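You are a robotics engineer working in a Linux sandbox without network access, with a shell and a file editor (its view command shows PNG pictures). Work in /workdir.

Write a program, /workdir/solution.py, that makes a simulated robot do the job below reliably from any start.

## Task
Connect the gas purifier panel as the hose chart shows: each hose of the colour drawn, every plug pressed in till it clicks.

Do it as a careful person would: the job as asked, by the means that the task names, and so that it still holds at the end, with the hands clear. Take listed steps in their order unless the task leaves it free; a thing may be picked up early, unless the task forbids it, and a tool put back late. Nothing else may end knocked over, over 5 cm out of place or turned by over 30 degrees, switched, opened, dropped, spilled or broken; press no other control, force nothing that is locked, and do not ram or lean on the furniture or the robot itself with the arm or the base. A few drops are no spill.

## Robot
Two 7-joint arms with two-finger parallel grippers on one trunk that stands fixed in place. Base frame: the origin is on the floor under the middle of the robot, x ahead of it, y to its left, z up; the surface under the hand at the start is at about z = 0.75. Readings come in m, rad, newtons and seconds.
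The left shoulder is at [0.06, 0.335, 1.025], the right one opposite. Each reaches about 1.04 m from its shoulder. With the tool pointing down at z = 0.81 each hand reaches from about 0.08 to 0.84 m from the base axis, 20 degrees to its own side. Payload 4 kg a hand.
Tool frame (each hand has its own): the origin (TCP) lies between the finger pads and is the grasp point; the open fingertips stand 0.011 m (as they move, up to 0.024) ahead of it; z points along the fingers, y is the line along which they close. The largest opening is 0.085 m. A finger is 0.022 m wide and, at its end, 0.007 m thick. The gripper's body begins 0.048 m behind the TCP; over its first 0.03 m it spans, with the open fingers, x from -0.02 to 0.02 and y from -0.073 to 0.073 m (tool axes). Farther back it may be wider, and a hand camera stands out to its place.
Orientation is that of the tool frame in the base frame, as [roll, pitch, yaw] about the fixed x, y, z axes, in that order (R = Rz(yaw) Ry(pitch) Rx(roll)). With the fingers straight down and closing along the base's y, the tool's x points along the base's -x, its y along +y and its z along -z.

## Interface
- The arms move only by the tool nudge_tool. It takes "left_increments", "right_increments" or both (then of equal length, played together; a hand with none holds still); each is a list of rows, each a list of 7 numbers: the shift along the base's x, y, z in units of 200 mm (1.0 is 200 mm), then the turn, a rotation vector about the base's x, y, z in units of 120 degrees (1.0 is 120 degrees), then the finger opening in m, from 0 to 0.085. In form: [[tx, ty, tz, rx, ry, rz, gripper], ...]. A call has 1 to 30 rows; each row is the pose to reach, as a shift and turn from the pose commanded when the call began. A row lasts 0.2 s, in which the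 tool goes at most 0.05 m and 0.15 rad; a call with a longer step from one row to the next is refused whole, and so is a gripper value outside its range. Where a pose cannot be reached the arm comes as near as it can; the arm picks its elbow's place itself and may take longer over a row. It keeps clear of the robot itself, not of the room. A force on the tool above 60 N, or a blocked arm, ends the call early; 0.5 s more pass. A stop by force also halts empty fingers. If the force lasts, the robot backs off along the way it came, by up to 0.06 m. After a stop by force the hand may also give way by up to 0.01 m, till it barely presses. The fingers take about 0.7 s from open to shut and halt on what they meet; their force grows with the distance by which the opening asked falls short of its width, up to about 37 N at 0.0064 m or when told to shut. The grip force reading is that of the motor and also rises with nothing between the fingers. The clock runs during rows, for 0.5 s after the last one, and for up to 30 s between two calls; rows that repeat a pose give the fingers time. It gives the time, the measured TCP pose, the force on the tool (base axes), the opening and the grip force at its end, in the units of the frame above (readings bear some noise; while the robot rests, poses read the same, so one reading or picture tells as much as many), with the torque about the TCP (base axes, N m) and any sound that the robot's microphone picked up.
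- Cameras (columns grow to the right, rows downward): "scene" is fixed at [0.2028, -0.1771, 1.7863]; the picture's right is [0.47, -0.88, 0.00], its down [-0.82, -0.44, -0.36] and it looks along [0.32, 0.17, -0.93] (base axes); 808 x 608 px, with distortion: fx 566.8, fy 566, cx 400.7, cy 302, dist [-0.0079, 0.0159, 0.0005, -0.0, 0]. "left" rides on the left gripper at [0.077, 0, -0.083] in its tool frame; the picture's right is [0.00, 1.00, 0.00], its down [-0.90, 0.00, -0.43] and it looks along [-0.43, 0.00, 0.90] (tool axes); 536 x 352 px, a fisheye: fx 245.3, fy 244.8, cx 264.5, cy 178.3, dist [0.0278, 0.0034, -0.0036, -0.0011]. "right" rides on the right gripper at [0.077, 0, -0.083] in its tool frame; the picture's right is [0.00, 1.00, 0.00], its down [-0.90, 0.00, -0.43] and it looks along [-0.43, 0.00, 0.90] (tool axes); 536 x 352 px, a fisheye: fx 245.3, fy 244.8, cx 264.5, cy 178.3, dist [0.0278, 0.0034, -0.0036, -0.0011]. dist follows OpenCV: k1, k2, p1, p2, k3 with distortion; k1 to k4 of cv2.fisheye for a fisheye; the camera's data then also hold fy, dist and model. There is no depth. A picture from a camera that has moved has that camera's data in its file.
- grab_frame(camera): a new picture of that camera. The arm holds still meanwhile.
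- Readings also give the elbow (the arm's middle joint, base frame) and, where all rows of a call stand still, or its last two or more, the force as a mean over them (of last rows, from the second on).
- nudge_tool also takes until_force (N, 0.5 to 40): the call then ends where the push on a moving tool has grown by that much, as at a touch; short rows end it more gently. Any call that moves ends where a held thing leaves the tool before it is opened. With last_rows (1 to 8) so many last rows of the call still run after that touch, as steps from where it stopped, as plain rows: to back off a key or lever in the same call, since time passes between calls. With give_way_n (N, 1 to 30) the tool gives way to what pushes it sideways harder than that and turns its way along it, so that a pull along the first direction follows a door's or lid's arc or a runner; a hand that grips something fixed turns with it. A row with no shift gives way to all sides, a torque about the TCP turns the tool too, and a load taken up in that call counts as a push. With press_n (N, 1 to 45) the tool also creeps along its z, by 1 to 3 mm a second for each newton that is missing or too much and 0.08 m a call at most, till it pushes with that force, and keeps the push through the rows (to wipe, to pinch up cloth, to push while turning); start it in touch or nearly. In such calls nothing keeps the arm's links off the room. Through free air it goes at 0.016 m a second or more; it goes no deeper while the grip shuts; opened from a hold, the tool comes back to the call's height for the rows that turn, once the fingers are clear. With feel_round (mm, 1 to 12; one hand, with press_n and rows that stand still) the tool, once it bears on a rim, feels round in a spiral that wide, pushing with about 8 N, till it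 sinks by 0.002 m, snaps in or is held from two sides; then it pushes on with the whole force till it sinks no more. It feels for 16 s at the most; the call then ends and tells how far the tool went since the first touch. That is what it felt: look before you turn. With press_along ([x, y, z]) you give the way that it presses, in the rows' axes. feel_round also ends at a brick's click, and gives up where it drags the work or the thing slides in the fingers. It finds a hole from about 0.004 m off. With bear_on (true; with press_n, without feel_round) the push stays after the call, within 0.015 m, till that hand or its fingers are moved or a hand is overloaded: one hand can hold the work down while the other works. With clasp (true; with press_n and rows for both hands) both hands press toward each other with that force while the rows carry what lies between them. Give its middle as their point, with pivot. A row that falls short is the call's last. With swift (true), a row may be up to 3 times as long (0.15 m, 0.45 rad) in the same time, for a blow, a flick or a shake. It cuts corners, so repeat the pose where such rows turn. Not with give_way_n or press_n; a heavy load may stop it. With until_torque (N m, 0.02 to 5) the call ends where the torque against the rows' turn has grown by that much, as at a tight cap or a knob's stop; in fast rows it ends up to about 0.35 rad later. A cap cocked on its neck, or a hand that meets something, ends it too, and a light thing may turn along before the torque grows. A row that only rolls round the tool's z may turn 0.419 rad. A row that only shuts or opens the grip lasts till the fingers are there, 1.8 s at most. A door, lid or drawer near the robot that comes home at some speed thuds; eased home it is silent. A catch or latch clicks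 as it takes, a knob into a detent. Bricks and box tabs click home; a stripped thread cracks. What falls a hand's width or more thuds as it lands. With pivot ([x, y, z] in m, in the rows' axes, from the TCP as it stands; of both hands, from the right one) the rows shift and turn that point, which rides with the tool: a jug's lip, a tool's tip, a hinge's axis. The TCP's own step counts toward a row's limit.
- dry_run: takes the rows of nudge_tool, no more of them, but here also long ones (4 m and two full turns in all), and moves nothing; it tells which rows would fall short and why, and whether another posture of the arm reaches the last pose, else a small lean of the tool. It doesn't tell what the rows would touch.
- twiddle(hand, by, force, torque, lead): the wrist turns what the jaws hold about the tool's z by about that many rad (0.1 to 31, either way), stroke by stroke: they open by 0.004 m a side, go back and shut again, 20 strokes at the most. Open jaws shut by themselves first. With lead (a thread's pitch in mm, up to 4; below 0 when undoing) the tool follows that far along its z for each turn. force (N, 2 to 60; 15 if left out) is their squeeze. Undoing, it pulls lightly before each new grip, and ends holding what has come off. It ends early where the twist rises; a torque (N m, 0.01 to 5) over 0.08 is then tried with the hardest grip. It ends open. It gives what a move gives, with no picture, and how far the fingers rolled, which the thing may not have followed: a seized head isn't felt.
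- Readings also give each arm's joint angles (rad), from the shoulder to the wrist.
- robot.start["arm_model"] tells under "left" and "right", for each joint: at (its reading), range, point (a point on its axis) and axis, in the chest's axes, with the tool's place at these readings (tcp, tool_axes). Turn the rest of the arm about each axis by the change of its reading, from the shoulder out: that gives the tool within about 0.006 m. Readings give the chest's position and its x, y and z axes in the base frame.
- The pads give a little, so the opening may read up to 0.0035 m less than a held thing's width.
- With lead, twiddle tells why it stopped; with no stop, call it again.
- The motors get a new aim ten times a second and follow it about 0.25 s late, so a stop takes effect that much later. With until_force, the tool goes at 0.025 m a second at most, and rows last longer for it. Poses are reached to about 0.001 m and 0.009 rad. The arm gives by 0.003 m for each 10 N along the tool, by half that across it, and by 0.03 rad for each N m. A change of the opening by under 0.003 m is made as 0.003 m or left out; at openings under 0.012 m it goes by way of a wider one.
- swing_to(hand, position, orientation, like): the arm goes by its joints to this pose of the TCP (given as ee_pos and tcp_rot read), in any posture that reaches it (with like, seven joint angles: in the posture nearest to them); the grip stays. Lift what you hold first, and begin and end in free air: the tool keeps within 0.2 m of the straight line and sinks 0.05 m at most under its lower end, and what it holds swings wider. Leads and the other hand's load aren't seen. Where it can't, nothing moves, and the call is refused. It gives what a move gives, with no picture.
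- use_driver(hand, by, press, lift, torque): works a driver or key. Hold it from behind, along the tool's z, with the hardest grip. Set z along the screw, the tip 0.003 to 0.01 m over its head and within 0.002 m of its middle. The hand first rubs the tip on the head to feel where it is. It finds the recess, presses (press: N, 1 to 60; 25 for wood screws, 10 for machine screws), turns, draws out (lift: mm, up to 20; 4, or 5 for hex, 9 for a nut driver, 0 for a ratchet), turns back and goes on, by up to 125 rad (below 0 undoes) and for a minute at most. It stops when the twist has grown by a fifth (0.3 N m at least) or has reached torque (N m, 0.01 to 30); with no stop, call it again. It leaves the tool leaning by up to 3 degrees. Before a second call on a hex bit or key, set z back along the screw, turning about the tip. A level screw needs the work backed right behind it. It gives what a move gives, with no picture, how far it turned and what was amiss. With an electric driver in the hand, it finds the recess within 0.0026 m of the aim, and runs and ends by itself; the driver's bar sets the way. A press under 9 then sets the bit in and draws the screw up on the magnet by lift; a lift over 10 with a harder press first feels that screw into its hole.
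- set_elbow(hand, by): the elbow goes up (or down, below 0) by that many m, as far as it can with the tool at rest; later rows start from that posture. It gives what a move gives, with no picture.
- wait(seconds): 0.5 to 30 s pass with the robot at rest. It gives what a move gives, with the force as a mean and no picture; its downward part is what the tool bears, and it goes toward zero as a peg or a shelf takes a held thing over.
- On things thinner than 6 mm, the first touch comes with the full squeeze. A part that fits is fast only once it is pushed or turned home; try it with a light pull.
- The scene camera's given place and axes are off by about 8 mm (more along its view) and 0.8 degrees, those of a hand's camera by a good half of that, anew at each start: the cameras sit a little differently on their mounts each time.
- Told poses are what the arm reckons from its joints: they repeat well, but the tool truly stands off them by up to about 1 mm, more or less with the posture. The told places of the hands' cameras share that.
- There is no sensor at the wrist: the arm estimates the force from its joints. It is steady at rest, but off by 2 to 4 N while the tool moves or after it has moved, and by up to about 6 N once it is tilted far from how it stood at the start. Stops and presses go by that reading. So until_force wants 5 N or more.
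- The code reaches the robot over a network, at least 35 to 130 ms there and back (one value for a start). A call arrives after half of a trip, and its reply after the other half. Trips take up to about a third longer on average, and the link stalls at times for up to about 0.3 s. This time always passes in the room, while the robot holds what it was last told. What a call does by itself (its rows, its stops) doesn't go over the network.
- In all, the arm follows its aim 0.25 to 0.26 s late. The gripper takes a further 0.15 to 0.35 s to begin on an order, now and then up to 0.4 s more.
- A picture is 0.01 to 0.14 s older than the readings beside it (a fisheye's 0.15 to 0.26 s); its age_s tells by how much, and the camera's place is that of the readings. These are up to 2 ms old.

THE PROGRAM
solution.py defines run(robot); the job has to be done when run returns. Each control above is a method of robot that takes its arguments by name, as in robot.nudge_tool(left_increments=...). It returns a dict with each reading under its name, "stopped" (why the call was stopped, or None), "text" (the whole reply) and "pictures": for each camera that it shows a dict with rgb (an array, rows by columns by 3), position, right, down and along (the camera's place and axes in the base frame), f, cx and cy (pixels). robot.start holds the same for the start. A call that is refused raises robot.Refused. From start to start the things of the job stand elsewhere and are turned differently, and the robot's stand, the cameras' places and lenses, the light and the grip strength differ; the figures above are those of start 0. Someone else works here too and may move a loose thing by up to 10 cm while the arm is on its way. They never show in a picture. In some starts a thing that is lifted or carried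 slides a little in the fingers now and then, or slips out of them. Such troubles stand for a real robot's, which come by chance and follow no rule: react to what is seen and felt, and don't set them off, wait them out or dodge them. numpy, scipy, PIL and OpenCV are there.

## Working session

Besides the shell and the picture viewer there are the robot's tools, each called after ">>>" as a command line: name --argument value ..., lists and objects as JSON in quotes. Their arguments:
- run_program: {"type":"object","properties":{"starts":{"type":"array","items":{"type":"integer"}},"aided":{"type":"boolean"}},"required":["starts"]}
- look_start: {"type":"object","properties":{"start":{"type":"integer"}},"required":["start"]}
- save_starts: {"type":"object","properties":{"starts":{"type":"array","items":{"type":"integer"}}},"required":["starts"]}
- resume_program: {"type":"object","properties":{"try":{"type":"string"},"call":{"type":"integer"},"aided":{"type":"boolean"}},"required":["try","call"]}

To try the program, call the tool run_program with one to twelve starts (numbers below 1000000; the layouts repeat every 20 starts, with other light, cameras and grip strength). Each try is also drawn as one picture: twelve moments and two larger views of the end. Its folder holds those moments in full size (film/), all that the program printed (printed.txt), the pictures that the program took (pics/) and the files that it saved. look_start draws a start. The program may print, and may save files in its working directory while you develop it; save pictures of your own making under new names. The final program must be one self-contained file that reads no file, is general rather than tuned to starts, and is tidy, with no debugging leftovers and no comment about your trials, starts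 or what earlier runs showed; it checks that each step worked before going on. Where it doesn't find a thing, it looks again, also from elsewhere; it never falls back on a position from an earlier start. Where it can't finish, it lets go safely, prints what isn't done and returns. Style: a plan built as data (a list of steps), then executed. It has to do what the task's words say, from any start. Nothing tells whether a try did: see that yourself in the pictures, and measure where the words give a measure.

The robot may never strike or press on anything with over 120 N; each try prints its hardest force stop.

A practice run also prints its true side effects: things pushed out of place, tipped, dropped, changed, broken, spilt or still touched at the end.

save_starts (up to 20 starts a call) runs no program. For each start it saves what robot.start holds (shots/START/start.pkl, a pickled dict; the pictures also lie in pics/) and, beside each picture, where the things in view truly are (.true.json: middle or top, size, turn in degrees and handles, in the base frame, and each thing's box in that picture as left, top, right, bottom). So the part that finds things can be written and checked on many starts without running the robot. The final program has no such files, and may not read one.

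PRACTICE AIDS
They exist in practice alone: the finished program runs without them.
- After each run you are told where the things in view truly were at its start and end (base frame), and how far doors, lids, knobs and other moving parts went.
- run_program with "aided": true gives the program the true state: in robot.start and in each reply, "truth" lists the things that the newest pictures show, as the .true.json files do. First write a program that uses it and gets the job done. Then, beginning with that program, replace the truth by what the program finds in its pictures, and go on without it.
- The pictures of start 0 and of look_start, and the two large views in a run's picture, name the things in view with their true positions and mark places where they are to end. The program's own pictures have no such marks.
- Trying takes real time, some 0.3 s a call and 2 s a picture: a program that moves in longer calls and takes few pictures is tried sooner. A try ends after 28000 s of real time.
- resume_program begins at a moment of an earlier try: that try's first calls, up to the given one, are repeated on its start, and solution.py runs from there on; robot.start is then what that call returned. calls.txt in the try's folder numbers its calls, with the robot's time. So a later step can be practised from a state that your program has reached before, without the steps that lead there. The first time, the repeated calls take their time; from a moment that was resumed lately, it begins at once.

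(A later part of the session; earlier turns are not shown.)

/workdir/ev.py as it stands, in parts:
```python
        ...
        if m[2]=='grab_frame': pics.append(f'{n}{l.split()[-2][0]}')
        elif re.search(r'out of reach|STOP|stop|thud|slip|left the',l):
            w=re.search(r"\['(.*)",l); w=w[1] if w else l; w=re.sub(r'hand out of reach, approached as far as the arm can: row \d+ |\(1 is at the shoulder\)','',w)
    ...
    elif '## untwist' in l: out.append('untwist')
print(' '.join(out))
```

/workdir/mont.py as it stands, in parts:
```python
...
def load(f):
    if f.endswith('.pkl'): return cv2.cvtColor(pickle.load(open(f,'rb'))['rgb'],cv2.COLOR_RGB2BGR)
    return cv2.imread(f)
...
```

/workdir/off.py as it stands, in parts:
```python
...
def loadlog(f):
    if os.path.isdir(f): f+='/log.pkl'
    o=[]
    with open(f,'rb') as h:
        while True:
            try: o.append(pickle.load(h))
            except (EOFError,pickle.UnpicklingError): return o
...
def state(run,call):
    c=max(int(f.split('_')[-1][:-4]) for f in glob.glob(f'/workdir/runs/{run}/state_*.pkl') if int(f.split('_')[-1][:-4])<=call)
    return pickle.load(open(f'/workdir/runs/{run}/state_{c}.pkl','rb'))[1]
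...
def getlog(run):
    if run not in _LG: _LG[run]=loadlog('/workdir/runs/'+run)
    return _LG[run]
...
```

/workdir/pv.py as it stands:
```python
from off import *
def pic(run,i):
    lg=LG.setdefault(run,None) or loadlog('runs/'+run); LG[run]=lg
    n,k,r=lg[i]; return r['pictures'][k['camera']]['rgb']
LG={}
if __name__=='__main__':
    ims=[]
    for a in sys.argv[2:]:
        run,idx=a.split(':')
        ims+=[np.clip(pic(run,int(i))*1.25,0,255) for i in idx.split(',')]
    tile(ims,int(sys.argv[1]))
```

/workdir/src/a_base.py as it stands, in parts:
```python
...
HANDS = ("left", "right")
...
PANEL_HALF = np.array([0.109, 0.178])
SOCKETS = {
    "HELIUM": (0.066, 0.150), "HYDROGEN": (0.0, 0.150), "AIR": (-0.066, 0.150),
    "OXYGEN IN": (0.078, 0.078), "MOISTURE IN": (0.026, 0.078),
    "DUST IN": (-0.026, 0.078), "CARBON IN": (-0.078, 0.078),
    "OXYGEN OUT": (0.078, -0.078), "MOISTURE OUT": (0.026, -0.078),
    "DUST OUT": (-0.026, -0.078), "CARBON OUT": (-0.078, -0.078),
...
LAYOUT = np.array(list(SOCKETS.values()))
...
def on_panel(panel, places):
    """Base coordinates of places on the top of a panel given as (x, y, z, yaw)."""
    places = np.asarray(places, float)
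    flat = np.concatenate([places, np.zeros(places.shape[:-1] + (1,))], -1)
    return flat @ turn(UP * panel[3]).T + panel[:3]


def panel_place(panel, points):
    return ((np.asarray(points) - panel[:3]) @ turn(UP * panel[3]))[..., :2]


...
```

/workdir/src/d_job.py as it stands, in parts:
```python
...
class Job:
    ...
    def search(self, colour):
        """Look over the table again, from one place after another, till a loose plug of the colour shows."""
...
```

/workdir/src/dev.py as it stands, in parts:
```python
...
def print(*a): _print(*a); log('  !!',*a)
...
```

```bash
cd /workdir && python3 pv.py 2 025_start22:202,207,134,151; sed -n '/checkpoint 199/,/checkpoint 211/p' runs/025_start22/trace.txt | grep -E 'nudge' | cut -c1-260 
```

```text
      [200 nudge_tool t=320.3 real=452(+4.5) l:[0.579, 0.104, 0.943] w=0.0148 F=[0.4, 0.2, -0.2] r:[0.587, -0.061, 0.959] w=0.0148 F=[-1.4, 0.5, 2.5]  ]
      [201 nudge_tool t=322.0 real=457(+4.2) l:[0.579, 0.105, 0.846] w=0.0148 F=[-2.2, -0.4, 0.0] r:[0.585, -0.061, 0.881] w=0.0148 F=[-0.8, 0.7, 3.7]  ]
      [203 nudge_tool t=322.8 real=460(+2.3) l:[0.579, 0.105, 0.836] w=0.0148 F=[-1.8, -2.2, 0.5]  ]
      [204 nudge_tool t=340.0 real=503(+43.0) l:[0.579, 0.112, 0.834] w=0.0148 F=[-7.2, 1.0, 9.8] ['the left tool went since the first touch: [0.0003, 0.0068, -0.0001]'] ]
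      [205 nudge_tool t=341.2 real=506(+3.0) l:[0.581, 0.106, 0.864] w=0.0148 F=[-0.9, -1.4, 0.7]  ]
      [206 nudge_tool t=342.3 real=509(+3.0) l:[0.58, 0.104, 0.848] w=0.0148 F=[0.3, 0.0, 3.5] r:[0.587, -0.061, 0.879] w=0.0148 F=[-1.3, 0.7, 2.7]  ]
      [208 nudge_tool t=343.1 real=512(+1.6) l:[0.579, 0.105, 0.838] w=0.0148 F=[0.5, 1.2, 1.7]  ]
      [209 nudge_tool t=360.5 real=551(+39.2) l:[0.58, 0.112, 0.834] w=0.0148 F=[-7.0, 0.2, 8.7] ['the left tool went since the first touch: [0.0015, 0.0066, -0.0001]'] ]
      [210 nudge_tool t=361.7 real=554(+2.7) l:[0.582, 0.106, 0.869] w=0.0148 F=[0.7, -1.9, -1.6]  ]
      [211 nudge_tool t=363.2 real=557(+3.4) l:[0.568, 0.117, 0.979] w=0.0144 F=[-0.5, -1.2, -1.9] r:[0.581, -0.076, 0.98] w=0.0148 F=[-1.8, -1.0, 1.3]  ]
      [1991 nudge_tool t=3836.7 real=7161(+5.9) l:[0.482, 0.256, 0.96] w=0.0144 F=[-0.5, -0.2, 0.3] r:[0.474, 0.096, 0.941] w=0.0148 F=[0.2, -1.4, 1.7]  ]
      [1992 nudge_tool t=3838.4 real=7165(+3.9) l:[0.482, 0.256, 0.88] w=0.0144 F=[0.6, -0.9, 2.6] r:[0.474, 0.096, 0.846] w=0.0148 F=[0.6, -1.5, 1.0]  ]
      [1994 nudge_tool t=3839.3 real=7168(+2.1) r:[0.474, 0.096, 0.834] w=0.0148 F=[0.0, -1.0, 1.0]  ]
      [1995 nudge_tool t=3856.4 real=7208(+40.3) r:[0.468, 0.098, 0.832] w=0.0148 F=[-1.0, -5.5, 8.5] ['the right tool went since the first touch: [-0.0066, 0.0019, -0.0003]'] ]
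      [1996 nudge_tool t=3857.6 real=7211(+2.5) r:[0.472, 0.096, 0.862] w=0.0148 F=[-0.2, -1.8, -0.8]  ]
      [1997 nudge_tool t=3858.8 real=7213(+2.7) l:[0.482, 0.256, 0.88] w=0.0144 F=[-0.2, -1.5, 1.6] r:[0.474, 0.096, 0.846] w=0.0148 F=[0.4, -2.8, 1.3]  ]
      [1999 nudge_tool t=3859.6 real=7217(+2.3) r:[0.473, 0.096, 0.833] w=0.0148 F=[0.5, -2.5, 2.0]  ]
      [2000 nudge_tool t=3876.7 real=7259(+41.9) r:[0.466, 0.097, 0.832] w=0.0148 F=[-0.5, -6.8, 8.4] ['the right tool went since the first touch: [-0.0068, 0.0007, -0.0001]'] ]
      [2001 nudge_tool t=3877.9 real=7261(+2.4) r:[0.472, 0.098, 0.861] w=0.0148 F=[-0.1, -1.0, -0.5]  ]
      [2002 nudge_tool t=3878.9 real=7263(+2.2) r:[0.474, 0.096, 0.866] w=0.0148 F=[0.8, -0.1, -0.4]  ]
      [2003 nudge_tool t=3880.4 real=7266(+3.1) l:[0.477, 0.272, 0.98] w=0.0144 F=[-0.1, -0.9, 0.9] r:[0.458, 0.096, 0.981] w=0.0148 F=[0.8, -0.7, -0.4]  ]
      [2004 nudge_tool t=3883.2 real=7272(+5.4) l:[0.412, 0.057, 1.145] w=0.0144 F=[0.2, 1.3, -0.1] r:[0.43, -0.081, 0.99] w=0.0148 F=[-2.1, 1.0, 0.6]  ]
      [2005 nudge_tool t=3884.6 real=7274(+1.9) r:[0.43, -0.081, 0.989] w=0.0504 F=[-2.1, 1.0, 0.5]  ]
      [2006 nudge_tool t=3885.6 real=7275(+1.5) r:[0.42, -0.15, 1.01] w=0.0504 F=[-1.7, -0.1, 0.8]  ]
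      [2007 nudge_tool t=3888.6 real=7281(+6.3) l:[0.469, 0.043, 1.145] w=0.0144 F=[0.0, -1.5, 1.8] r:[0.56, -0.026, 0.98] w=0.0504 F=[-2.2, -1.2, 1.2]  ]
      [2011 nudge_tool t=3897.1 real=7296(+4.4) r:[0.432, -0.108, 0.918] w=0.0504 F=[-1.5, -0.7, 2.5]  ]
      [2012 nudge_tool t=3898.4 real=7299(+2.8) r:[0.43, -0.037, 0.943] w=0.0504 F=[-2.9, -1.8, 0.7]  ]
      [2014 nudge_tool t=3900.2 real=7303(+2.8) r:[0.426, 0.003, 0.957] w=0.0504 F=[-2.4, -1.9, 1.5]  ]
      [2017 nudge_tool t=3901.7 real=7307(+2.0) r:[0.426, 0.004, 0.957] w=0.0148 F=[-2.7, -1.7, 1.3]  ]
      [2021 nudge_tool t=3904.7 real=7315(+6.2) l:[0.482, 0.256, 0.96] w=0.0144 F=[-0.5, 0.0, 1.4] r:[0.472, 0.096, 0.942] w=0.0148 F=[-0.7, -2.0, 0.9]  ]
      [2022 nudge_tool t=3906.4 real=7319(+3.8) l:[0.482, 0.256, 0.879] w=0.0144 F=[1.4, 0.0, 3.0] r:[0.473, 0.096, 0.847] w=0.0148 F=[0.8, -1.8, 1.8]  ]
      [2024 nudge_tool t=3907.4 real=7322(+2.2) r:[0.471, 0.095, 0.834] w=0.0148 F=[0.6, -2.4, 2.2]  ]
      [2025 nudge_tool t=3924.6 real=7362(+40.4) r:[0.463, 0.098, 0.832] w=0.0148 F=[0.2, -5.4, 8.4] ['the right tool went since the first touch: [-0.0084, 0.0029, -0.0005]'] ]
      [2026 nudge_tool t=3925.8 real=7365(+2.4) r:[0.472, 0.096, 0.863] w=0.0148 F=[-0.7, -1.8, -0.2]  ]
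      [2027 nudge_tool t=3926.7 real=7366(+1.9) r:[0.472, 0.096, 0.868] w=0.0148 F=[-0.4, -2.3, 0.1]  ]
      [2028 nudge_tool t=3927.9 real=7369(+2.3) l:[0.483, 0.256, 0.88] w=0.0144 F=[-0.2, -0.9, 1.6] r:[0.471, 0.096, 0.847] w=0.0148 F=[0.5, -1.6, 1.1]  ]
      [2030 nudge_tool t=3928.7 real=7371(+1.5) r:[0.472, 0.097, 0.835] w=0.0148 F=[0.1, -1.6, 1.5]  ]
      [2031 nudge_tool t=3946.1 real=7407(+35.9) r:[0.466, 0.099, 0.832] w=0.0148 F=[-1.2, -6.9, 8.4] ['the right tool went since the first touch: [-0.0073, 0.0026, -0.0003]'] ]
      [2032 nudge_tool t=3947.2 real=7409(+2.2) r:[0.472, 0.097, 0.863] w=0.0148 F=[0.7, -2.4, -0.5]  ]
      [2033 nudge_tool t=3948.8 real=7412(+3.2) l:[0.477, 0.272, 0.98] w=0.0144 F=[0.3, 0.1, 1.3] r:[0.456, 0.096, 0.98] w=0.0148 F=[1.0, -1.5, 0.0]  ]
      [2034 nudge_tool t=3951.8 real=7418(+6.0) l:[0.33, 0.089, 0.979] w=0.0144 F=[1.3, -0.1, 0.6] r:[0.33, -0.071, 0.98] w=0.0148 F=[0.0, -0.1, 0.7]  ]
      [2035 nudge_tool t=3959.6 real=7433(+14.9) l:[0.33, 0.091, 0.801] w=0.0144 F=[0.7, 1.0, 0.5] r:[0.33, -0.07, 0.799] w=0.0148 F=[-1.0, -2.0, 2.3]  ]
      [2036 nudge_tool t=3960.9 real=7435(+2.0) l:[0.33, 0.091, 0.801] w=0.0504 F=[0.5, 1.0, 0.6]  ]
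      [2037 nudge_tool t=3962.3 real=7437(+2.0) r:[0.33, -0.069, 0.8] w=0.0504 F=[-0.8, -2.2, 2.3]  ]
      [2038 nudge_tool t=3964.6 real=7441(+3.6) l:[0.33, 0.109, 0.98] w=0.0504 F=[-0.6, -1.1, 1.1] r:[0.33, -0.089, 0.981] w=0.0504 F=[-0.6, 0.3, -0.5]  ]
      [2039 nudge_tool t=3970.0 real=7447(+6.5) l:[0.44, 0.239, 1.02] w=0.0504 F=[1.2, -0.8, -0.4] r:[0.32, -0.057, 0.865] w=0.0504 F=[0.7, -1.3, 0.5]  ]
      [2041 nudge_tool t=3971.7 real=7450(+2.0) r:[0.31, -0.04, 0.98] w=0.0504 F=[1.8, -1.5, -1.2]  ]
      [2042 nudge_tool t=3974.3 real=7453(+3.0) l:[0.45, 0.239, 0.99] w=0.0852 F=[1.3, -1.9, 1.0] r:[0.451, -0.201, 0.989] w=0.0852 F=[0.8, -1.6, -0.1]  ]
      [2045 nudge_tool t=3976.6 real=7458(+3.1) l:[0.68, 0.259, 0.98] w=0.0852 F=[0.2, -0.6, 0.1] r:[0.68, -0.22, 0.98] w=0.0852 F=[0.7, -1.6, -0.3]  ]
      [2048 nudge_tool t=3981.3 real=7466(+6.0) l:[0.339, 0.055, 0.866] w=0.0504 F=[0.3, -0.9, 2.9] r:[0.44, -0.201, 1.02] w=0.0504 F=[-0.9, -0.4, 1.8]  ]
      [2050 nudge_tool t=3982.8 real=7469(+2.2) l:[0.34, 0.058, 0.81] w=0.0232 F=[1.0, -1.7, 2.1]  ]
      [2051 nudge_tool t=3984.8 real=7472(+2.5) l:[0.341, 0.057, 0.775] w=0.0232 F=[0.1, -0.4, 0.3]  ]
      [2052 nudge_tool t=3986.2 real=7474(+2.0) l:[0.341, 0.057, 0.775] w=0.0148 F=[0.3, -0.5, 0.0]  ]
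      [2053 nudge_tool t=3990.1 real=7481(+7.1) l:[0.43, 0.058, 1.175] w=0.0148 F=[-1.1, 1.1, 0.8]  ]
      [2054 nudge_tool t=3993.5 real=7487(+5.5) l:[0.487, 0.057, 1.175] w=0.0148 F=[-0.9, 1.4, -0.1] r:[0.56, -0.025, 0.981] w=0.0504 F=[-2.8, -0.4, 0.9]  ]
      [2058 nudge_tool t=4001.4 real=7499(+2.6) l:[0.467, -0.019, 1.145] w=0.0148 F=[0.9, 0.3, 1.3] r:[0.56, -0.026, 0.98] w=0.0504 F=[-2.8, 0.0, 1.3]  ]
      [2062 nudge_tool t=4009.0 real=7511(+2.6) l:[0.496, -0.03, 1.093] w=0.0148 F=[-1.5, -0.6, 1.4] r:[0.56, -0.025, 0.98] w=0.0504 F=[-2.7, -0.7, 1.0]  ]
      [2066 nudge_tool t=4016.7 real=7524(+2.5) l:[0.429, -0.025, 1.171] w=0.0148 F=[1.5, -0.9, -0.1] r:[0.56, -0.025, 0.98] w=0.0504 F=[-2.4, 0.0, 0.9]  ]
      [2067 nudge_tool t=4018.7 real=7527(+3.1) l:[0.33, 0.089, 1.171] w=0.0148 F=[1.0, -0.7, 2.0]  ]
      [2068 nudge_tool t=4034.1 real=7551(+23.9) l:[0.329, 0.089, 0.799] w=0.0148 F=[-0.2, 0.9, 2.3]  ]
      [2069 nudge_tool t=4035.4 real=7553(+2.2) l:[0.329, 0.089, 0.799] w=0.0504 F=[-0.2, 1.0, 2.4]  ]
      [2070 nudge_tool t=4037.6 real=7556(+2.8) l:[0.329, 0.109, 0.981] w=0.0504 F=[-1.0, -1.1, 1.0]  ]
      [2071 nudge_tool t=4041.2 real=7561(+4.5) l:[0.45, 0.239, 0.99] w=0.0852 F=[-0.9, -1.8, 1.0] r:[0.449, -0.201, 0.99] w=0.0852 F=[2.2, -0.4, -1.3]  ]
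      [2074 nudge_tool t=4043.5 real=7565(+2.5) l:[0.68, 0.258, 0.98] w=0.0852 F=[1.4, -0.2, 1.1] r:[0.679, -0.221, 0.98] w=0.0852 F=[-0.7, -1.4, 0.6]  ]
      [2077 nudge_tool t=4048.9 real=7574(+5.9) l:[0.33, 0.088, 0.865] w=0.0504 F=[1.3, -0.1, 1.2] r:[0.441, -0.201, 1.02] w=0.0504 F=[0.6, -2.0, 0.1]  ]
      [2079 nudge_tool t=4050.5 real=7577(+2.3) l:[0.329, 0.087, 0.811] w=0.0232 F=[0.5, -0.5, 2.7]  ]
      [2080 nudge_tool t=4052.7 real=7580(+3.1) l:[0.329, 0.087, 0.775] w=0.0232 F=[0.4, -0.5, 1.9]  ]
      [2081 nudge_tool t=4053.9 real=7582(+1.8) l:[0.329, 0.087, 0.775] w=0.0148 F=[0.7, -0.5, 2.0]  ]
      [2082 nudge_tool t=4058.8 real=7591(+8.6) l:[0.43, 0.087, 1.175] w=0.0148 F=[0.8, -1.2, -0.1]  ]
      [2083 nudge_tool t=4061.8 real=7596(+5.0) l:[0.356, 0.01, 1.175] w=0.0148 F=[0.8, -0.4, 1.8] r:[0.56, -0.025, 0.98] w=0.0504 F=[-2.7, -2.1, 1.1]  ]
      [2087 nudge_tool t=4069.4 real=7608(+2.0) l:[0.396, -0.02, 1.151] w=0.0148 F=[0.9, -0.3, -0.2] r:[0.56, -0.025, 0.98] w=0.0504 F=[-2.3, -1.3, 0.8]  ]
      [2091 nudge_tool t=4081.6 real=7628(+9.9) l:[0.504, 0.01, 1.176] w=0.0148 F=[0.6, -2.1, 2.5] r:[0.56, -0.026, 0.98] w=0.0504 F=[-2.1, -2.1, 0.9]  ]
      [2095 nudge_tool t=4089.2 real=7642(+2.4) l:[0.45, 0.064, 1.157] w=0.0148 F=[-0.3, -1.0, 0.3] r:[0.56, -0.025, 0.98] w=0.0504 F=[-2.8, -2.2, 0.7]  ]
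      [2099 nudge_tool t=4097.7 real=7657(+4.0) r:[0.435, -0.12, 0.904] w=0.0504 F=[-1.6, -0.9, 2.0]  ]
      [2100 nudge_tool t=4099.1 real=7659(+2.2) r:[0.431, -0.047, 0.928] w=0.0504 F=[-2.8, -2.5, 1.3]  ]
      [2102 nudge_tool t=4100.9 real=7663(+2.6) r:[0.428, -0.006, 0.942] w=0.0504 F=[-1.8, -2.0, 2.2]  ]
      [2105 nudge_tool t=4102.6 real=7667(+2.7) r:[0.428, -0.006, 0.942] w=0.0144 F=[-1.7, -1.9, 2.1]  ]
      [2109 nudge_tool t=4106.0 real=7676(+6.5) l:[0.43, 0.1, 0.99] w=0.0148 F=[0.6, -2.3, 3.4] r:[0.412, -0.038, 1.146] w=0.0144 F=[-1.1, -1.9, -0.9]  ]
      [2110 nudge_tool t=4107.4 real=7679(+2.6) l:[0.43, 0.1, 0.99] w=0.0504 F=[0.0, -2.0, 2.8]  ]
      [2111 nudge_tool t=4108.3 real=7681(+1.7) l:[0.42, 0.17, 1.01] w=0.0504 F=[0.6, -0.5, 0.2]  ]Traceback (most recent call last):
  File "/workdir/pv.py", line 10, in <module>
    ims+=[np.clip(pic(run,int(i))*1.25,0,255) for i in idx.split(',')]
                  ~~~^^^^^^^^^^^^
  File "/workdir/pv.py", line 4, in pic
    n,k,r=lg[i]; return r['pictures'][k['camera']]['rgb']
                                      ~^^^^^^^^^^
KeyError: 'camera'
```

View /workdir/v/m.png

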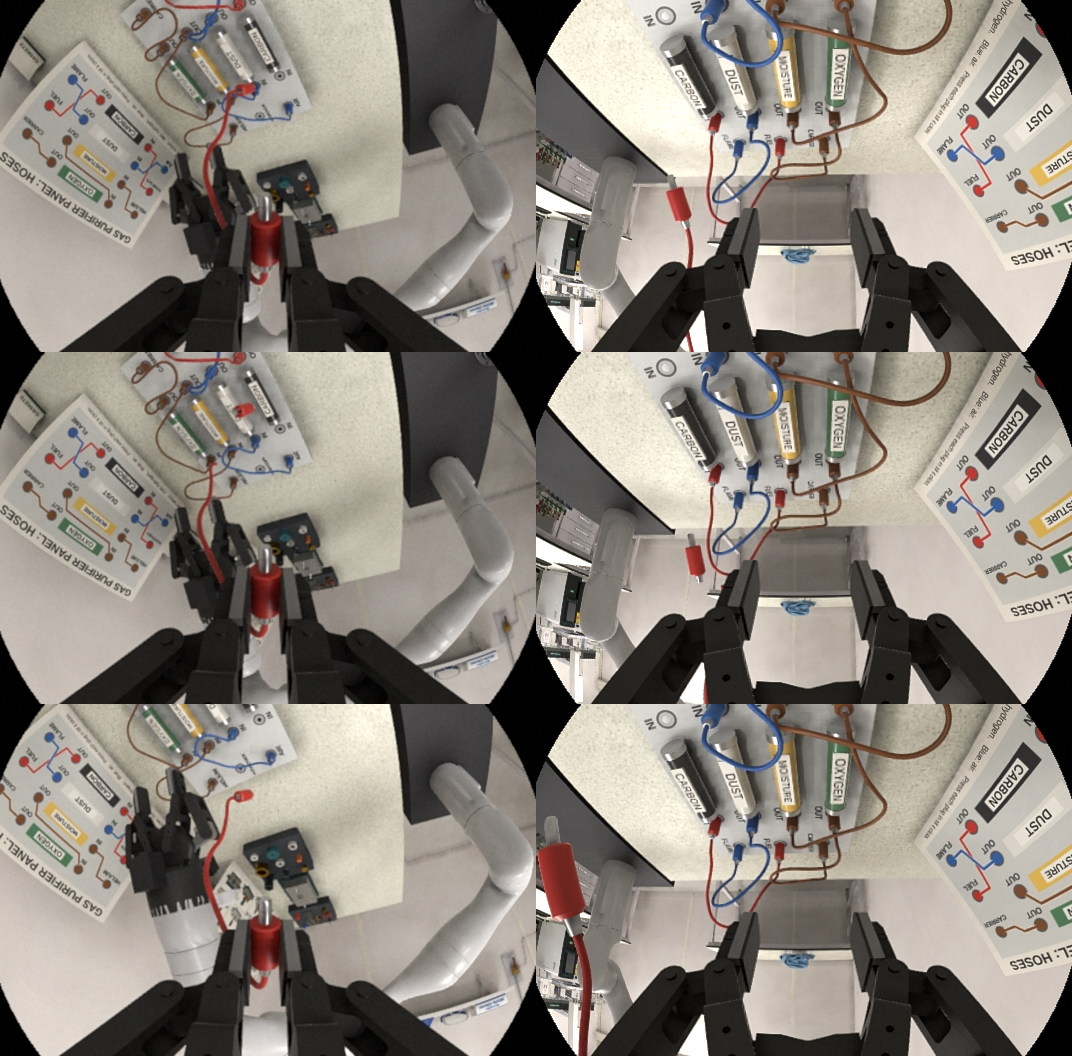

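```bash
cd /workdir && python3 pv.py 2 025_start22:202,207; grep -m2 '## panel' runs/025_start22/trace.txt; python3 - <<'E'
from off import *
lg=getlog('025_start22'); st=state('025_start22',100); P=st['panel']; print(P[:3],np.degrees(P[3])); print({h:st['rig']['mount'][h]*1000 for h in HANDS})
S=on_panel(P,LAYOUT); last={}
for i,(n,k,r) in enumerate(lg):
    for t in r.get('truth') or []:
        if 'plug' in t['name'] and abs(t['centre'][2]-0.801)<0.0011 and t['tilt']<5:
            j=np.linalg.norm(S[:,:2]-t['centre'][:2],axis=1).argmin(); d=np.round((t['centre'][:2]-S[j,:2])*1000)
            if j not in last or np.abs(d-last[j]).max()>1.5: print(i,list(SOCKETS)[j],d); last[j]=d
print(set(t['name'] for n,k,r in lg[:30] for t in r.get('truth') or []))
E
```

```text
  ## panel [0.506      0.014      0.79       0.03490659] 0.8084851
[0.5104 0.019  0.7897] 1.6130937881417788
{'left': array([ 3.2525, -0.5916,  6.5733, -9.2727,  0.5464, -4.2554]), 'right': array([ 3.819 ,  4.6878,  1.3732,  3.3923, -0.8925,  9.0642])}
136 OXYGEN OUT [ 0. -0.]
146 CARRIER [-1.  0.]
155 OXYGEN OUT [-4. -0.]
1165 CARBON OUT [-4. -7.]
1173 FUEL [-1. -3.]
{'red hose plug', 'brown gas hose', 'red gas hose', 'brown hose plug', 'blue gas hose'}
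```

View /workdir/v/m.png

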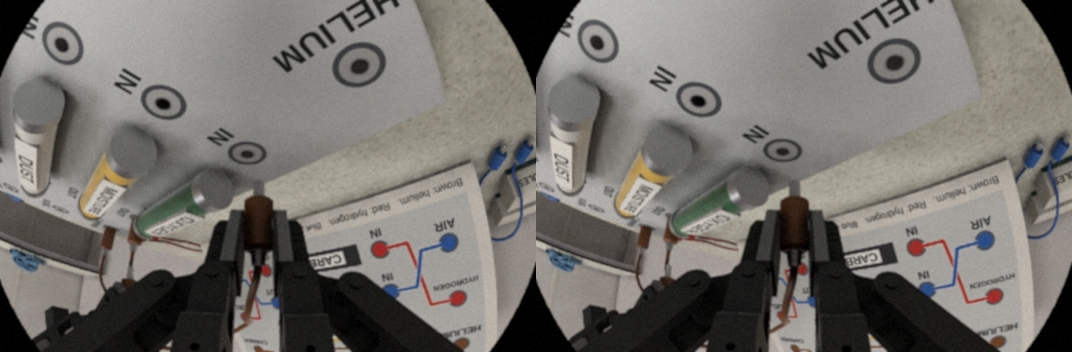

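```bash
cd /workdir && grep -E '^ +\[(14[6-9]|15[0-5]) ' runs/025_start22/trace.txt | cut -c1-170; python3 - <<'E'
from off import *
lg=getlog('025_start22')
for i in list(range(146,160)):
    r=lg[i][2]
    print(i,[t['centre'][:2] for t in r.get('truth') or [] if 'plug' in t['name'] and abs(t['centre'][2]-0.801)<0.004],end=';')
E
python3 pv.py 2 025_start22:4,151,7,13
```

```text
      [146 nudge_tool t=236.2 real=336(+5.9) r:[0.572, -0.138, 0.819] w=0.0148 F=[-0.2, 0.2, 4.2] ['the right tool went since the first touch: [-0.0007, -0.0011, -0.0119]
      [147 nudge_tool t=237.4 real=338(+1.8) r:[0.572, -0.138, 0.819] w=0.0284 F=[-1.0, 0.0, 4.0]  ]
      [148 nudge_tool t=239.1 real=339(+1.2) r:[0.527, -0.177, 0.889] w=0.0284 F=[-0.5, 0.1, 1.4]  ]
      [149 nudge_tool t=240.3 real=339(+0.7) r:[0.492, -0.237, 0.979] w=0.0284 F=[-0.3, 0.6, 1.5]  ]
      [150 nudge_tool t=243.1 real=341(+1.8) l:[0.348, 0.208, 0.866] w=0.0504 F=[-0.2, -1.3, -0.1] r:[0.44, -0.201, 1.02] w=0.0504 F=[-0.5, -0.1, 1.4]  ]
      [151 grab_frame t= real=342(+0.8) left ]
      [152 nudge_tool t=244.7 real=343(+1.1) l:[0.348, 0.209, 0.81] w=0.0224 F=[-0.8, -0.9, 2.0]  ]
      [153 nudge_tool t=246.6 real=345(+1.2) l:[0.348, 0.209, 0.776] w=0.0224 F=[-0.3, -2.1, 0.3]  ]
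      [154 nudge_tool t=247.8 real=345(+0.9) l:[0.347, 0.209, 0.776] w=0.0148 F=[-0.6, -2.0, 0.3]  ]
      [155 nudge_tool t=251.7 real=352(+6.4) l:[0.43, 0.208, 1.175] w=0.0148 F=[-0.5, -1.8, 0.0]  ]
146 [[0.58, -0.129], [0.591, -0.057]];147 [[0.581, -0.129], [0.591, -0.057]];148 [[0.581, -0.129], [0.591, -0.057]];149 [[0.581, -0.129], [0.591, -0.057]];150 [[0.581, -0.129], [0.591, -0.057]];151 [[0.581, -0.129], [0.591, -0.057]];152 [[0.581, -0.129], [0.591, -0.057]];153 [[0.581, -0.129], [0.591, -0.057]];154 [[0.581, -0.129], [0.591, -0.057]];155 [[0.58, -0.13], [0.587, -0.057]];156 [[0.58, -0.13], [0.587, -0.057]];157 [[0.58, -0.13], [0.587, -0.057]];158 [[0.58, -0.13], [0.587, -0.057]];159 [[0.58, -0.13], [0.587, -0.057]];
```

View /workdir/v/m.png

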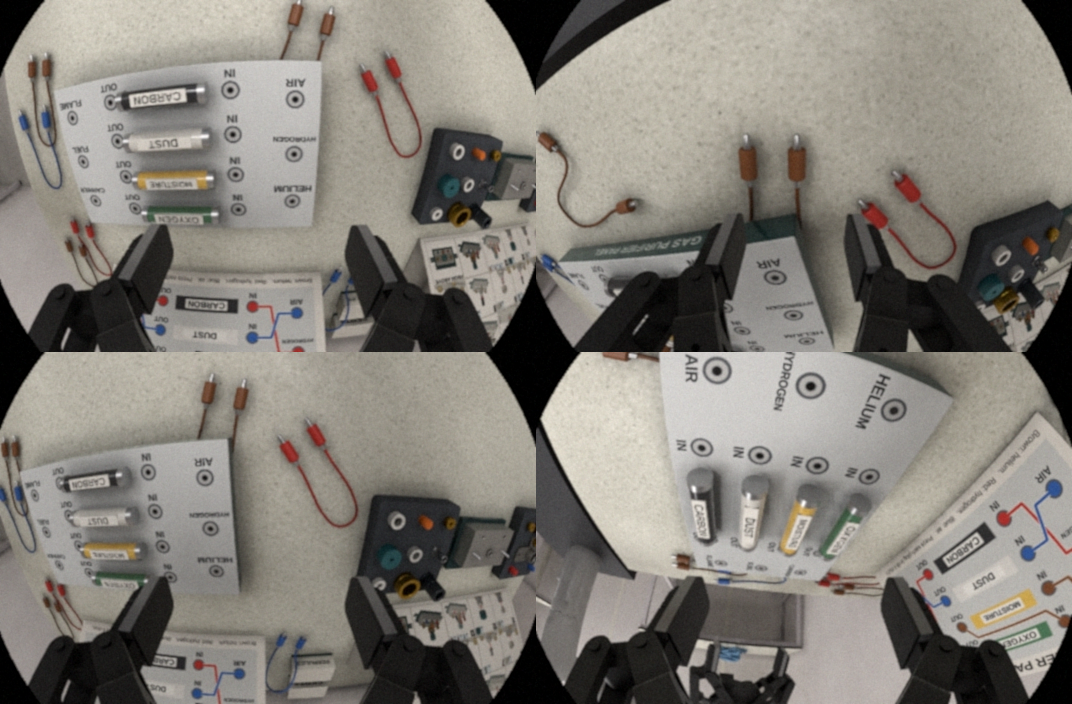

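```bash
cd /workdir && cat > moved.py <<'E'
"""where seated plugs truly are against the surveyed panel; and hoses under the panel"""
from off import *
for pat in sys.argv[1:]:
  for d in sorted(glob.glob(f'runs/{pat}*')):
    run=d[5:]; lg=loadlog(d); P=state(run,40)['panel']; S=on_panel(P,LAYOUT); worst=0; at=0
    for i,(n,k,r) in enumerate(lg):
        for t in r.get('truth') or []:
            if 'plug' in t['name'] and abs(t['centre'][2]-0.801)<0.0011 and t['tilt']<3:
                e=np.linalg.norm(S[:,:2]-t['centre'][:2],axis=1).min()
                if e>worst+0.001: worst,at=e,i
    print(run,f'{worst*1000:.1f}@{at}',end=' | ')
print()
E
python3 moved.py 021 022 023 025; python3 - <<'E'
from off import *
P=np.load('v/panels.npy')
for s in range(20):
    T={}
    for f in glob.glob(f'shots/{s}/pics/*.true.json'):
        for t in json.load(open(f))['things']:
            if 'gas hose' in t['name']: T[tuple(t['centre'])]=t
    o=[]
    for t in T.values():
        dep=max((PANEL_HALF-abs(panel_place(P[s],np.array(c)))).min() for c in t['corners'])
        if dep>-0.005: o.append(f"{t['name'][:3]} under {dep*1000:.0f}")
        if t['centre'][2]>0.7555: o.append(f"{t['name'][:3]} z{t['centre'][2]}")
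    if o: print(s,o,end='; ')
E
python3 ev.py 025_start36 130 330
```

```text
021_start0 1.4@50 | 021_start2 1.1@50 | 021_start3 0.0@0 | 021_start6 1.4@43 | 022_start0 1.1@53 | 022_start3 0.0@0 | 022_start6 2.0@53 | 022_start7 1.2@109 | 023_start14 1.0@62 | 023_start3 1.0@202 | 023_start6 2.3@68 | 023_start7 1.3@173 | 025_start22 7.7@1165 | 025_start23 0.0@0 | 025_start27 1.8@278 | 025_start36 1.3@72 | 
1 ['bro under 28']; 2 ['bro under 54', 'blu z0.787']; 3 ['bro under 64']; 5 ['bro under 44']; 8 ['bro under 27']; 9 ['bro under -5']; 12 ['bro under 48']; 13 ['bro under 8']; 19 ['bro under 32']; way 2 
step 5 connect [brown, OXYGEN IN, MOISTURE OUT] way 3 
step 6 connect [brown, HELIUM, MOISTURE IN] 
 c131 -- 133r l[0.395,-0.296,0.757] t90/90 
 c137 -s 140r 141l h[0.417,-0.025,0.92] t35/38 144l h2[0.417,-0.025,0.92] t39/38 held 
 c151 ls 152:stops so far: 1, the hardest at 73 N', 'stopped in row 6 (left hand): the force on the too 153:stops so far: 1, the hardest at 73 N'] ] 154:stops so far: 1, the hardest at 73 N'] ] 
 c154 l- 155:stops so far: 1, the hardest at 73 N'] ] 156:stops so far: 1, the hardest at 73 N'] ] 159:stops so far: 1, the hardest at 73 N'] ] 161:stops so far: 1, the hardest at 73 N'] ] 162:stops so far: 1, the hardest at 73 N'] ] 165:stops so far: 1, the hardest at 73 N'] ] 167:stops so far: 1, the hardest at 73 N'] ] 168:stops so far: 1, the hardest at 73 N'] ] 171:stops so far: 1, the hardest at 73 N'] ] 173:stops so far: 1, the hardest at 73 N'] ] 174:stops so far: 1, the hardest at 73 N'] ] 175:stops so far: 1, the hardest at 73 N'] ] 176:stops so far: 1, the hardest at 73 N'] ] 177:stops so far: 1, the hardest at 73 N'] ] 149l 150r 151l 157l 158r 160r 163l 164r 166r 169l 170r 172r !!no brown plug is to be seen hanging 
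 c177 -- 178:stops so far: 1, the hardest at 73 N'] ] 181:stops so far: 1, the hardest at 73 N'] ] 184:stops so far: 1, the hardest at 73 N'] ] 179l 180r 182l 183r 185l l[0.316,0.05,0.757] t90/85 186:stops so far: 1, the hardest at 73 N'] ] 187:stops so far: 1, the hardest at 73 N', "stopped in row 7 (left hand): the force on the too 188:stops so far: 1, the hardest at 73 N'] ]  !!something is in the way of the fingers at the 189:stops so far: 1, the hardest at 73 N'] ] 
 c189 -- 190:stops so far: 1, the hardest at 73 N'] ] 191l l[0.317,0.049,0.757] t90/85 192:stops so far: 1, the hardest at 73 N'] ] 193:stops so far: 1, the hardest at 73 N', "stopped in row 8 (left hand): the force on the too 194:stops so far: 1, the hardest at 73 N'] ]  !!something is in the way of the fingers at the 195:stops so far: 1, the hardest at 73 N'] ] 
 c195 -- 196:stops so far: 1, the hardest at 73 N'] ] 199:stops so far: 1, the hardest at 73 N'] ] 202:stops so far: 1, the hardest at 73 N'] ] 197l 198r 200l 201r 203l l[0.317,0.049,0.757] t90/85 204:stops so far: 1, the hardest at 73 N'] ] 205:stops so far: 1, the hardest at 73 N', "stopped in row 7 (left hand): the force on the too 206:stops so far: 1, the hardest at 73 N'] ]  !!something is in the way of the fingers at the 207:stops so far: 1, the hardest at 73 N'] ] 
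 c207 -- 208:stops so far: 1, the hardest at 73 N'] ] 209l l[0.318,0.05,0.757] t90/85 210:stops so far: 1, the hardest at 73 N'] ] 211:stops so far: 1, the hardest at 73 N', "stopped in row 7 (left hand): the force on the too 212:stops so far: 1, the hardest at 73 N'] ]  !!something is in the way of the fingers at the 213:stops so far: 1, the hardest at 73 N'] ] 
 c213 -- 214:stops so far: 1, the hardest at 73 N'] ] 217:stops so far: 1, the hardest at 73 N'] ] 220:stops so far: 1, the hardest at 73 N'] ] 215l 216r 218l 219r 221l l[0.318,0.049,0.757] t90/85 222:stops so far: 1, the hardest at 73 N'] ] 223:stops so far: 1, the hardest at 73 N', "stopped in row 8 (left hand): the force on the too 224:stops so far: 1, the hardest at 73 N'] ]  !!something is in the way of the fingers at the 225:stops so far: 1, the hardest at 73 N'] ] 
 c225 -- 226:stops so far: 1, the hardest at 73 N'] ] 227l l[0.339,0.056,0.757] t90/90 228:stops so far: 1, the hardest at 73 N'] ] 229:stops so far: 1, the hardest at 73 N', "stopped in row 7 (left hand): the force on the too 230:stops so far: 1, the hardest at 73 N'] ]  !!something is in the way of the fingers at the 231:stops so far: 1, the hardest at 73 N'] ] way 3 
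step 7 connect [brown, HELIUM, MOISTURE IN] 
 c231 -- 232:stops so far: 1, the hardest at 73 N'] ] 235:stops so far: 1, the hardest at 73 N'] ] 238:stops so far: 1, the hardest at 73 N'] ] 233l 234r 236l 237r 239l l[0.347,0.058,0.757] t90/90 240:stops so far: 1, the hardest at 73 N'] ] 241:stops so far: 1, the hardest at 73 N'] ] 242:stops so far: 1, the hardest at 73 N'] ] 243:stops so far: 1, the hardest at 73 N'] ] 
 c243 s- 244:stops so far: 1, the hardest at 73 N'] ] 245:stops so far: 1, the hardest at 73 N'] ] 248:stops so far: 1, the hardest at 73 N'] ] 250:stops so far: 1, the hardest at 73 N'] ] 251:stops so far: 1, the hardest at 73 N'] ] 254:stops so far: 1, the hardest at 73 N'] ] 256:stops so far: 1, the hardest at 73 N'] ] 257:stops so far: 1, the hardest at 73 N'] ] 260:stops so far: 1, the hardest at 73 N'] ] 262:stops so far: 1, the hardest at 73 N'] ] 263:stops so far: 1, the hardest at 73 N'] ] 264:stops so far: 1, the hardest at 73 N'] ] 265:stops so far: 1, the hardest at 73 N'] ] 266:stops so far: 1, the hardest at 73 N'] ] 246l 247r 249r 252l 253r 255r 258l 259r 261r !!no brown plug is to be seen hanging 
 c266 -- 267:stops so far: 1, the hardest at 73 N'] ] 270:stops so far: 1, the hardest at 73 N'] ] 273:stops so far: 1, the hardest at 73 N'] ] 268l 269r 271l 272r 274l l[0.355,0.042,0.757] t90/86 275:stops so far: 1, the hardest at 73 N'] ] 276:stops so far: 1, the hardest at 73 N'] ] 277:stops so far: 1, the hardest at 73 N'] ] 278:stops so far: 1, the hardest at 73 N'] ] 
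 c278 s- 279:stops so far: 1, the hardest at 73 N'] ] 280:stops so far: 1, the hardest at 73 N'] ] 283:stops so far: 1, the hardest at 73 N'] ] 284:stops so far: 1, the hardest at 73 N'] ] 281l 282r 285l 286r h[0.43,-0.012,0.93] t37/37 287:stops so far: 1, the hardest at 73 N'] ] 288:stops so far: 1, the hardest at 73 N'] ] 289r h2[0.43,-0.012,0.93] t36/37 290:stops so far: 1, the hardest at 73 N'] ] 293:stops so far: 1, the hardest at 73 N'] ] held 
 c296 sl 297:stops so far: 1, the hardest at 73 N'] ] 298:stops so far: 1, the hardest at 73 N'] ] 299:stops so far: 1, the hardest at 73 N'] ] 
 c299 -l 300:stops so far: 1, the hardest at 73 N'] ] 301:stops so far: 1, the hardest at 73 N'] ] 294r 295l 296r 302r 303l h[0.415,-0.011,0.911] t50/51  !!the brown plug hangs aslant 
 c303 -l 304:right (row 17: joint 5, 7 at its end ; short by 0.002 m and 0.087 rad)', 'stops so far: 1, 305:right (row 1: joint 5, 7 at its end ; short by 0.004 m and 0.122 rad)', 'stops so far: 1,  !!a hand did not get to its place (out of reach 
 c305 -l 306:right (row 1: joint 5, 7 at its end ; short by 0.003 m and 0.14 rad)', 'stops so far: 1, t 307:right (row 1: joint 5, 7 at its end ; short by 0.003 m and 0.14 rad)', 'stops so far: 1, t  !!a hand did not get to its place (out of reach 
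 c307 -l 308:right (row 1: joint 5, 7 at its end ; short by 0.003 m and 0.14 rad)', 'stops so far: 1, t 309:right (row 1: joint 5, 7 at its end ; short by 0.003 m and 0.14 rad)', 'stops so far: 1, t  !!a hand did not get to its place (out of reach 
 c309 -l 310:right (row 1: joint 5, 7 at its end ; short by 0.003 m and 0.14 rad)', 'stops so far: 1, t 311:right (row 1: joint 5, 7 at its end ; short by 0.003 m and 0.14 rad)', 'stops so far: 1, t  !!a hand did not get to its place (out of reach 
 c311 -l 312:stops so far: 1, the hardest at 73 N'] ] 313:stops so far: 1, the hardest at 73 N'] ] 314r 315l h[0.421,-0.012,0.91] t53/52  !!the brown plug hangs aslant 316:stops so far: 1, the hardest at 73 N'] ] 317:stops so far: 1, the hardest at 73 N'] ] 318:stops so far: 1, the hardest at 73 N'] ] 319:stops so far: 1, the hardest at 73 N'] ] way 4 
step 8 connect [blue, AIR, DUST IN] 
 c319 -- 320:stops so far: 1, the hardest at 73 N'] ] 321l l[0.714,0.297,0.757] t90/? 322:stops so far: 1, the hardest at 73 N'] ] 323:stops so far: 1, the hardest at 73 N'] ] 324:stops so far: 1, the hardest at 73 N'] ] 325:stops so far: 1, the hardest at 73 N'] ] 
 c325 s- 326:stops so far: 1, the hardest at 73 N'] ] 327:stops so far: 1, the hardest at 73 N'] ] 328l 329r h[0.438,-0.013,0.939] t4/? 330:stops so far: 1, the hardest at 73 N'] ]
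```

```bash
cd /workdir && python3 - <<'E'
s=open('ev.py').read()
s=s.replace("""    m=re.match(r' +\\[(\\d+) (\\w+)',l)""","""    l=re.sub(r"'[^']*stops so far[^']*',? ?",'',l)
    m=re.match(r' +\\[(\\d+) (\\w+)',l)""").replace("r'out of reach|STOP|stop|thud|slip|left the'","r'out of reach|stopped in row \\d+ \\(\\w+ hand\\): the (force|arm)|thud|slip|left the'")
s=s.replace("print(' '.join(out))","print(' '.join(out)[:5000])")
open('ev.py','w').write(s)
E
grep -E '^ +\[(13[3-9]|14[2-9]|15[2-6]) nudge' runs/025_start36/trace.txt | cut -c1-330 | sed 's/real=[^ ]* //;s/nudge_tool//' ; python3 pv.py 3 025_start36:133,140,141,144,147,151,157,158,185
```

```text
      [134  t=234.6 r:[0.395, -0.296, 0.81] w=0.0231 F=[0.8, -0.7, 0.2]  ]
      [135  t=236.6 r:[0.396, -0.297, 0.776] w=0.0231 F=[-1.8, -0.6, 0.5]  ]
      [136  t=238.0 r:[0.396, -0.297, 0.776] w=0.0149 F=[-1.7, -0.7, 0.6]  ]
      [137  t=241.8 r:[0.43, -0.296, 1.175] w=0.0149 F=[0.8, -0.8, -1.0]  ]
      [138  t=244.8 l:[0.56, 0.021, 0.981] w=0.0505 F=[0.4, -0.5, 2.8] r:[0.356, -0.013, 1.175] w=0.0149 F=[0.8, -2.2, -0.5]  ]
      [142  t=253.8 l:[0.407, 0.094, 0.978] w=0.0505 F=[-1.1, -1.9, -0.2]  ]
      [143  t=255.2 l:[0.408, 0.023, 0.953] w=0.0505 F=[-2.1, -1.4, -1.2]  ]
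      [145  t=257.1 l:[0.408, -0.022, 0.938] w=0.0505 F=[-2.4, -0.7, 1.4]  ]
      [148  t=258.8 l:[0.407, -0.022, 0.937] w=0.0149 F=[-1.4, -1.6, 0.7]  ]
      [152  t=260.8 l:[0.415, 0.012, 0.996] w=0.0149 F=[1.1, 0.1, -0.7] r:[0.391, -0.025, 1.143] w=0.0149 F=[-0.3, 1.7, 0.7] ['stops so far: 1, the hardest at 73 N', 'stopped in row 6 (left hand): the force on the tool passed its limit at 73 N (the readings are from after the stop) (hand on the other arm
      [153  t=262.2 r:[0.391, -0.026, 1.142] w=0.0505 F=[0.1, -1.4, -0.1] ['stops so far: 1, the hardest at 73 N'] ]
      [154  t=264.6 r:[0.42, -0.172, 1.01] w=0.0505 F=[0.3, -1.6, -1.2] ['stops so far: 1, the hardest at 73 N'] ]
      [155  t=268.2 l:[0.379, -0.013, 1.146] w=0.0149 F=[-0.8, -0.3, -1.0] r:[0.559, -0.048, 0.98] w=0.0505 F=[0.0, -2.2, -0.8] ['stops so far: 1, the hardest at 73 N'] ]
```

View /workdir/v/m.png

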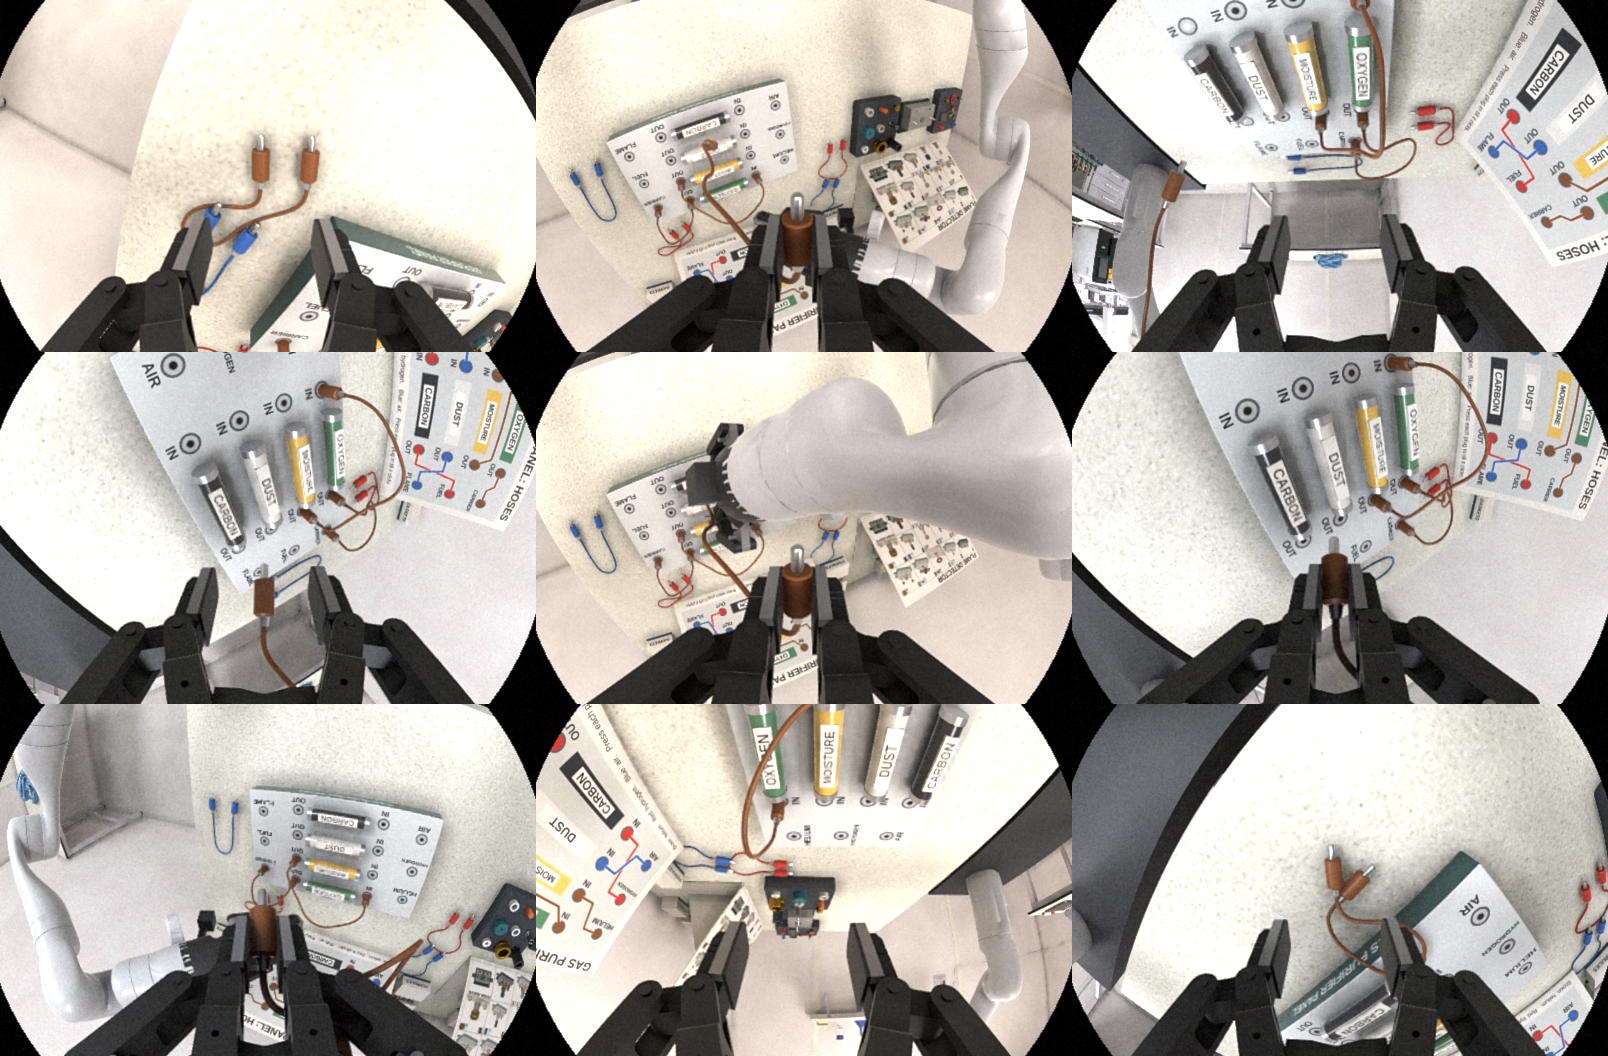

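```bash
cd /workdir && cat > slips.py <<'E'
import re,sys,glob
for pat in sys.argv[1:]:
  for f in sorted(glob.glob(f'runs/{pat}*/trace.txt')):
    st=''; prev=[]
    for l in open(f):
        if l.startswith('== check'): st=re.sub(r'\[\[.*','',l[14:]).replace("'",'').strip()
        if re.match(r' +\[\d+ (nudge|wait|set_el|swing)',l):
            if re.search(r'slip|left the|leaves|thud',l):
                print(f[5:-10],st,'|',re.sub(r"real=\S+ |F=\[[^\]]*\]|nudge_tool |'[^']*stops so far[^']*',? ?",'',l.strip())[:230])
E
python3 slips.py 019 021 022 023 025_start23 025_start27 025_start36 | cut -c1-300 | head -20
```

```text
022_start3 207 step 5 {left: along, right: along} 6 | [208 t=374.6 l:[0.524, 0.077, 0.941] w=0.0  r:[0.504, -0.036, 1.023] w=0.0143  ['stopped in row 5 (left hand): the held thing left the tool; the commanded pose is now the measured one'] ]
022_start3 452 step 8 {left: along, right: along} 10 | [453 t=799.9 l:[0.501, 0.087, 0.942] w=0.0  r:[0.483, -0.031, 1.014] w=0.0147  ['stopped in row 5 (left hand): the held thing left the tool; the commanded pose is now the measured one'] ]
023_start3 264 step 6 {left: None, right: None} 8 | [270 t=450.4 r:[0.629, -0.333, 0.896] w=0.0  ['stopped in row 5 (right hand): the held thing left the tool; the commanded pose is now the measured one'] ]
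023_start3 431 step 8 {left: askew, right: along} 12 | [439 t=718.2 r:[0.42, -0.097, 1.107] w=0.0504  ['heard: thud, thud'] ]
023_start7 423 step 16 {left: None, right: None} 12 | [435 t=722.3 r:[0.343, -0.104, 0.895] w=0.0  ['stopped in row 5 (right hand): the held thing left the tool; the commanded pose is now the measured one'] ]
025_start27 198 step 6 {left: along, right: None} 4 | [205 t=335.2 l:[0.451, -0.014, 1.145] w=0.0505  ['heard: thud'] ]
```

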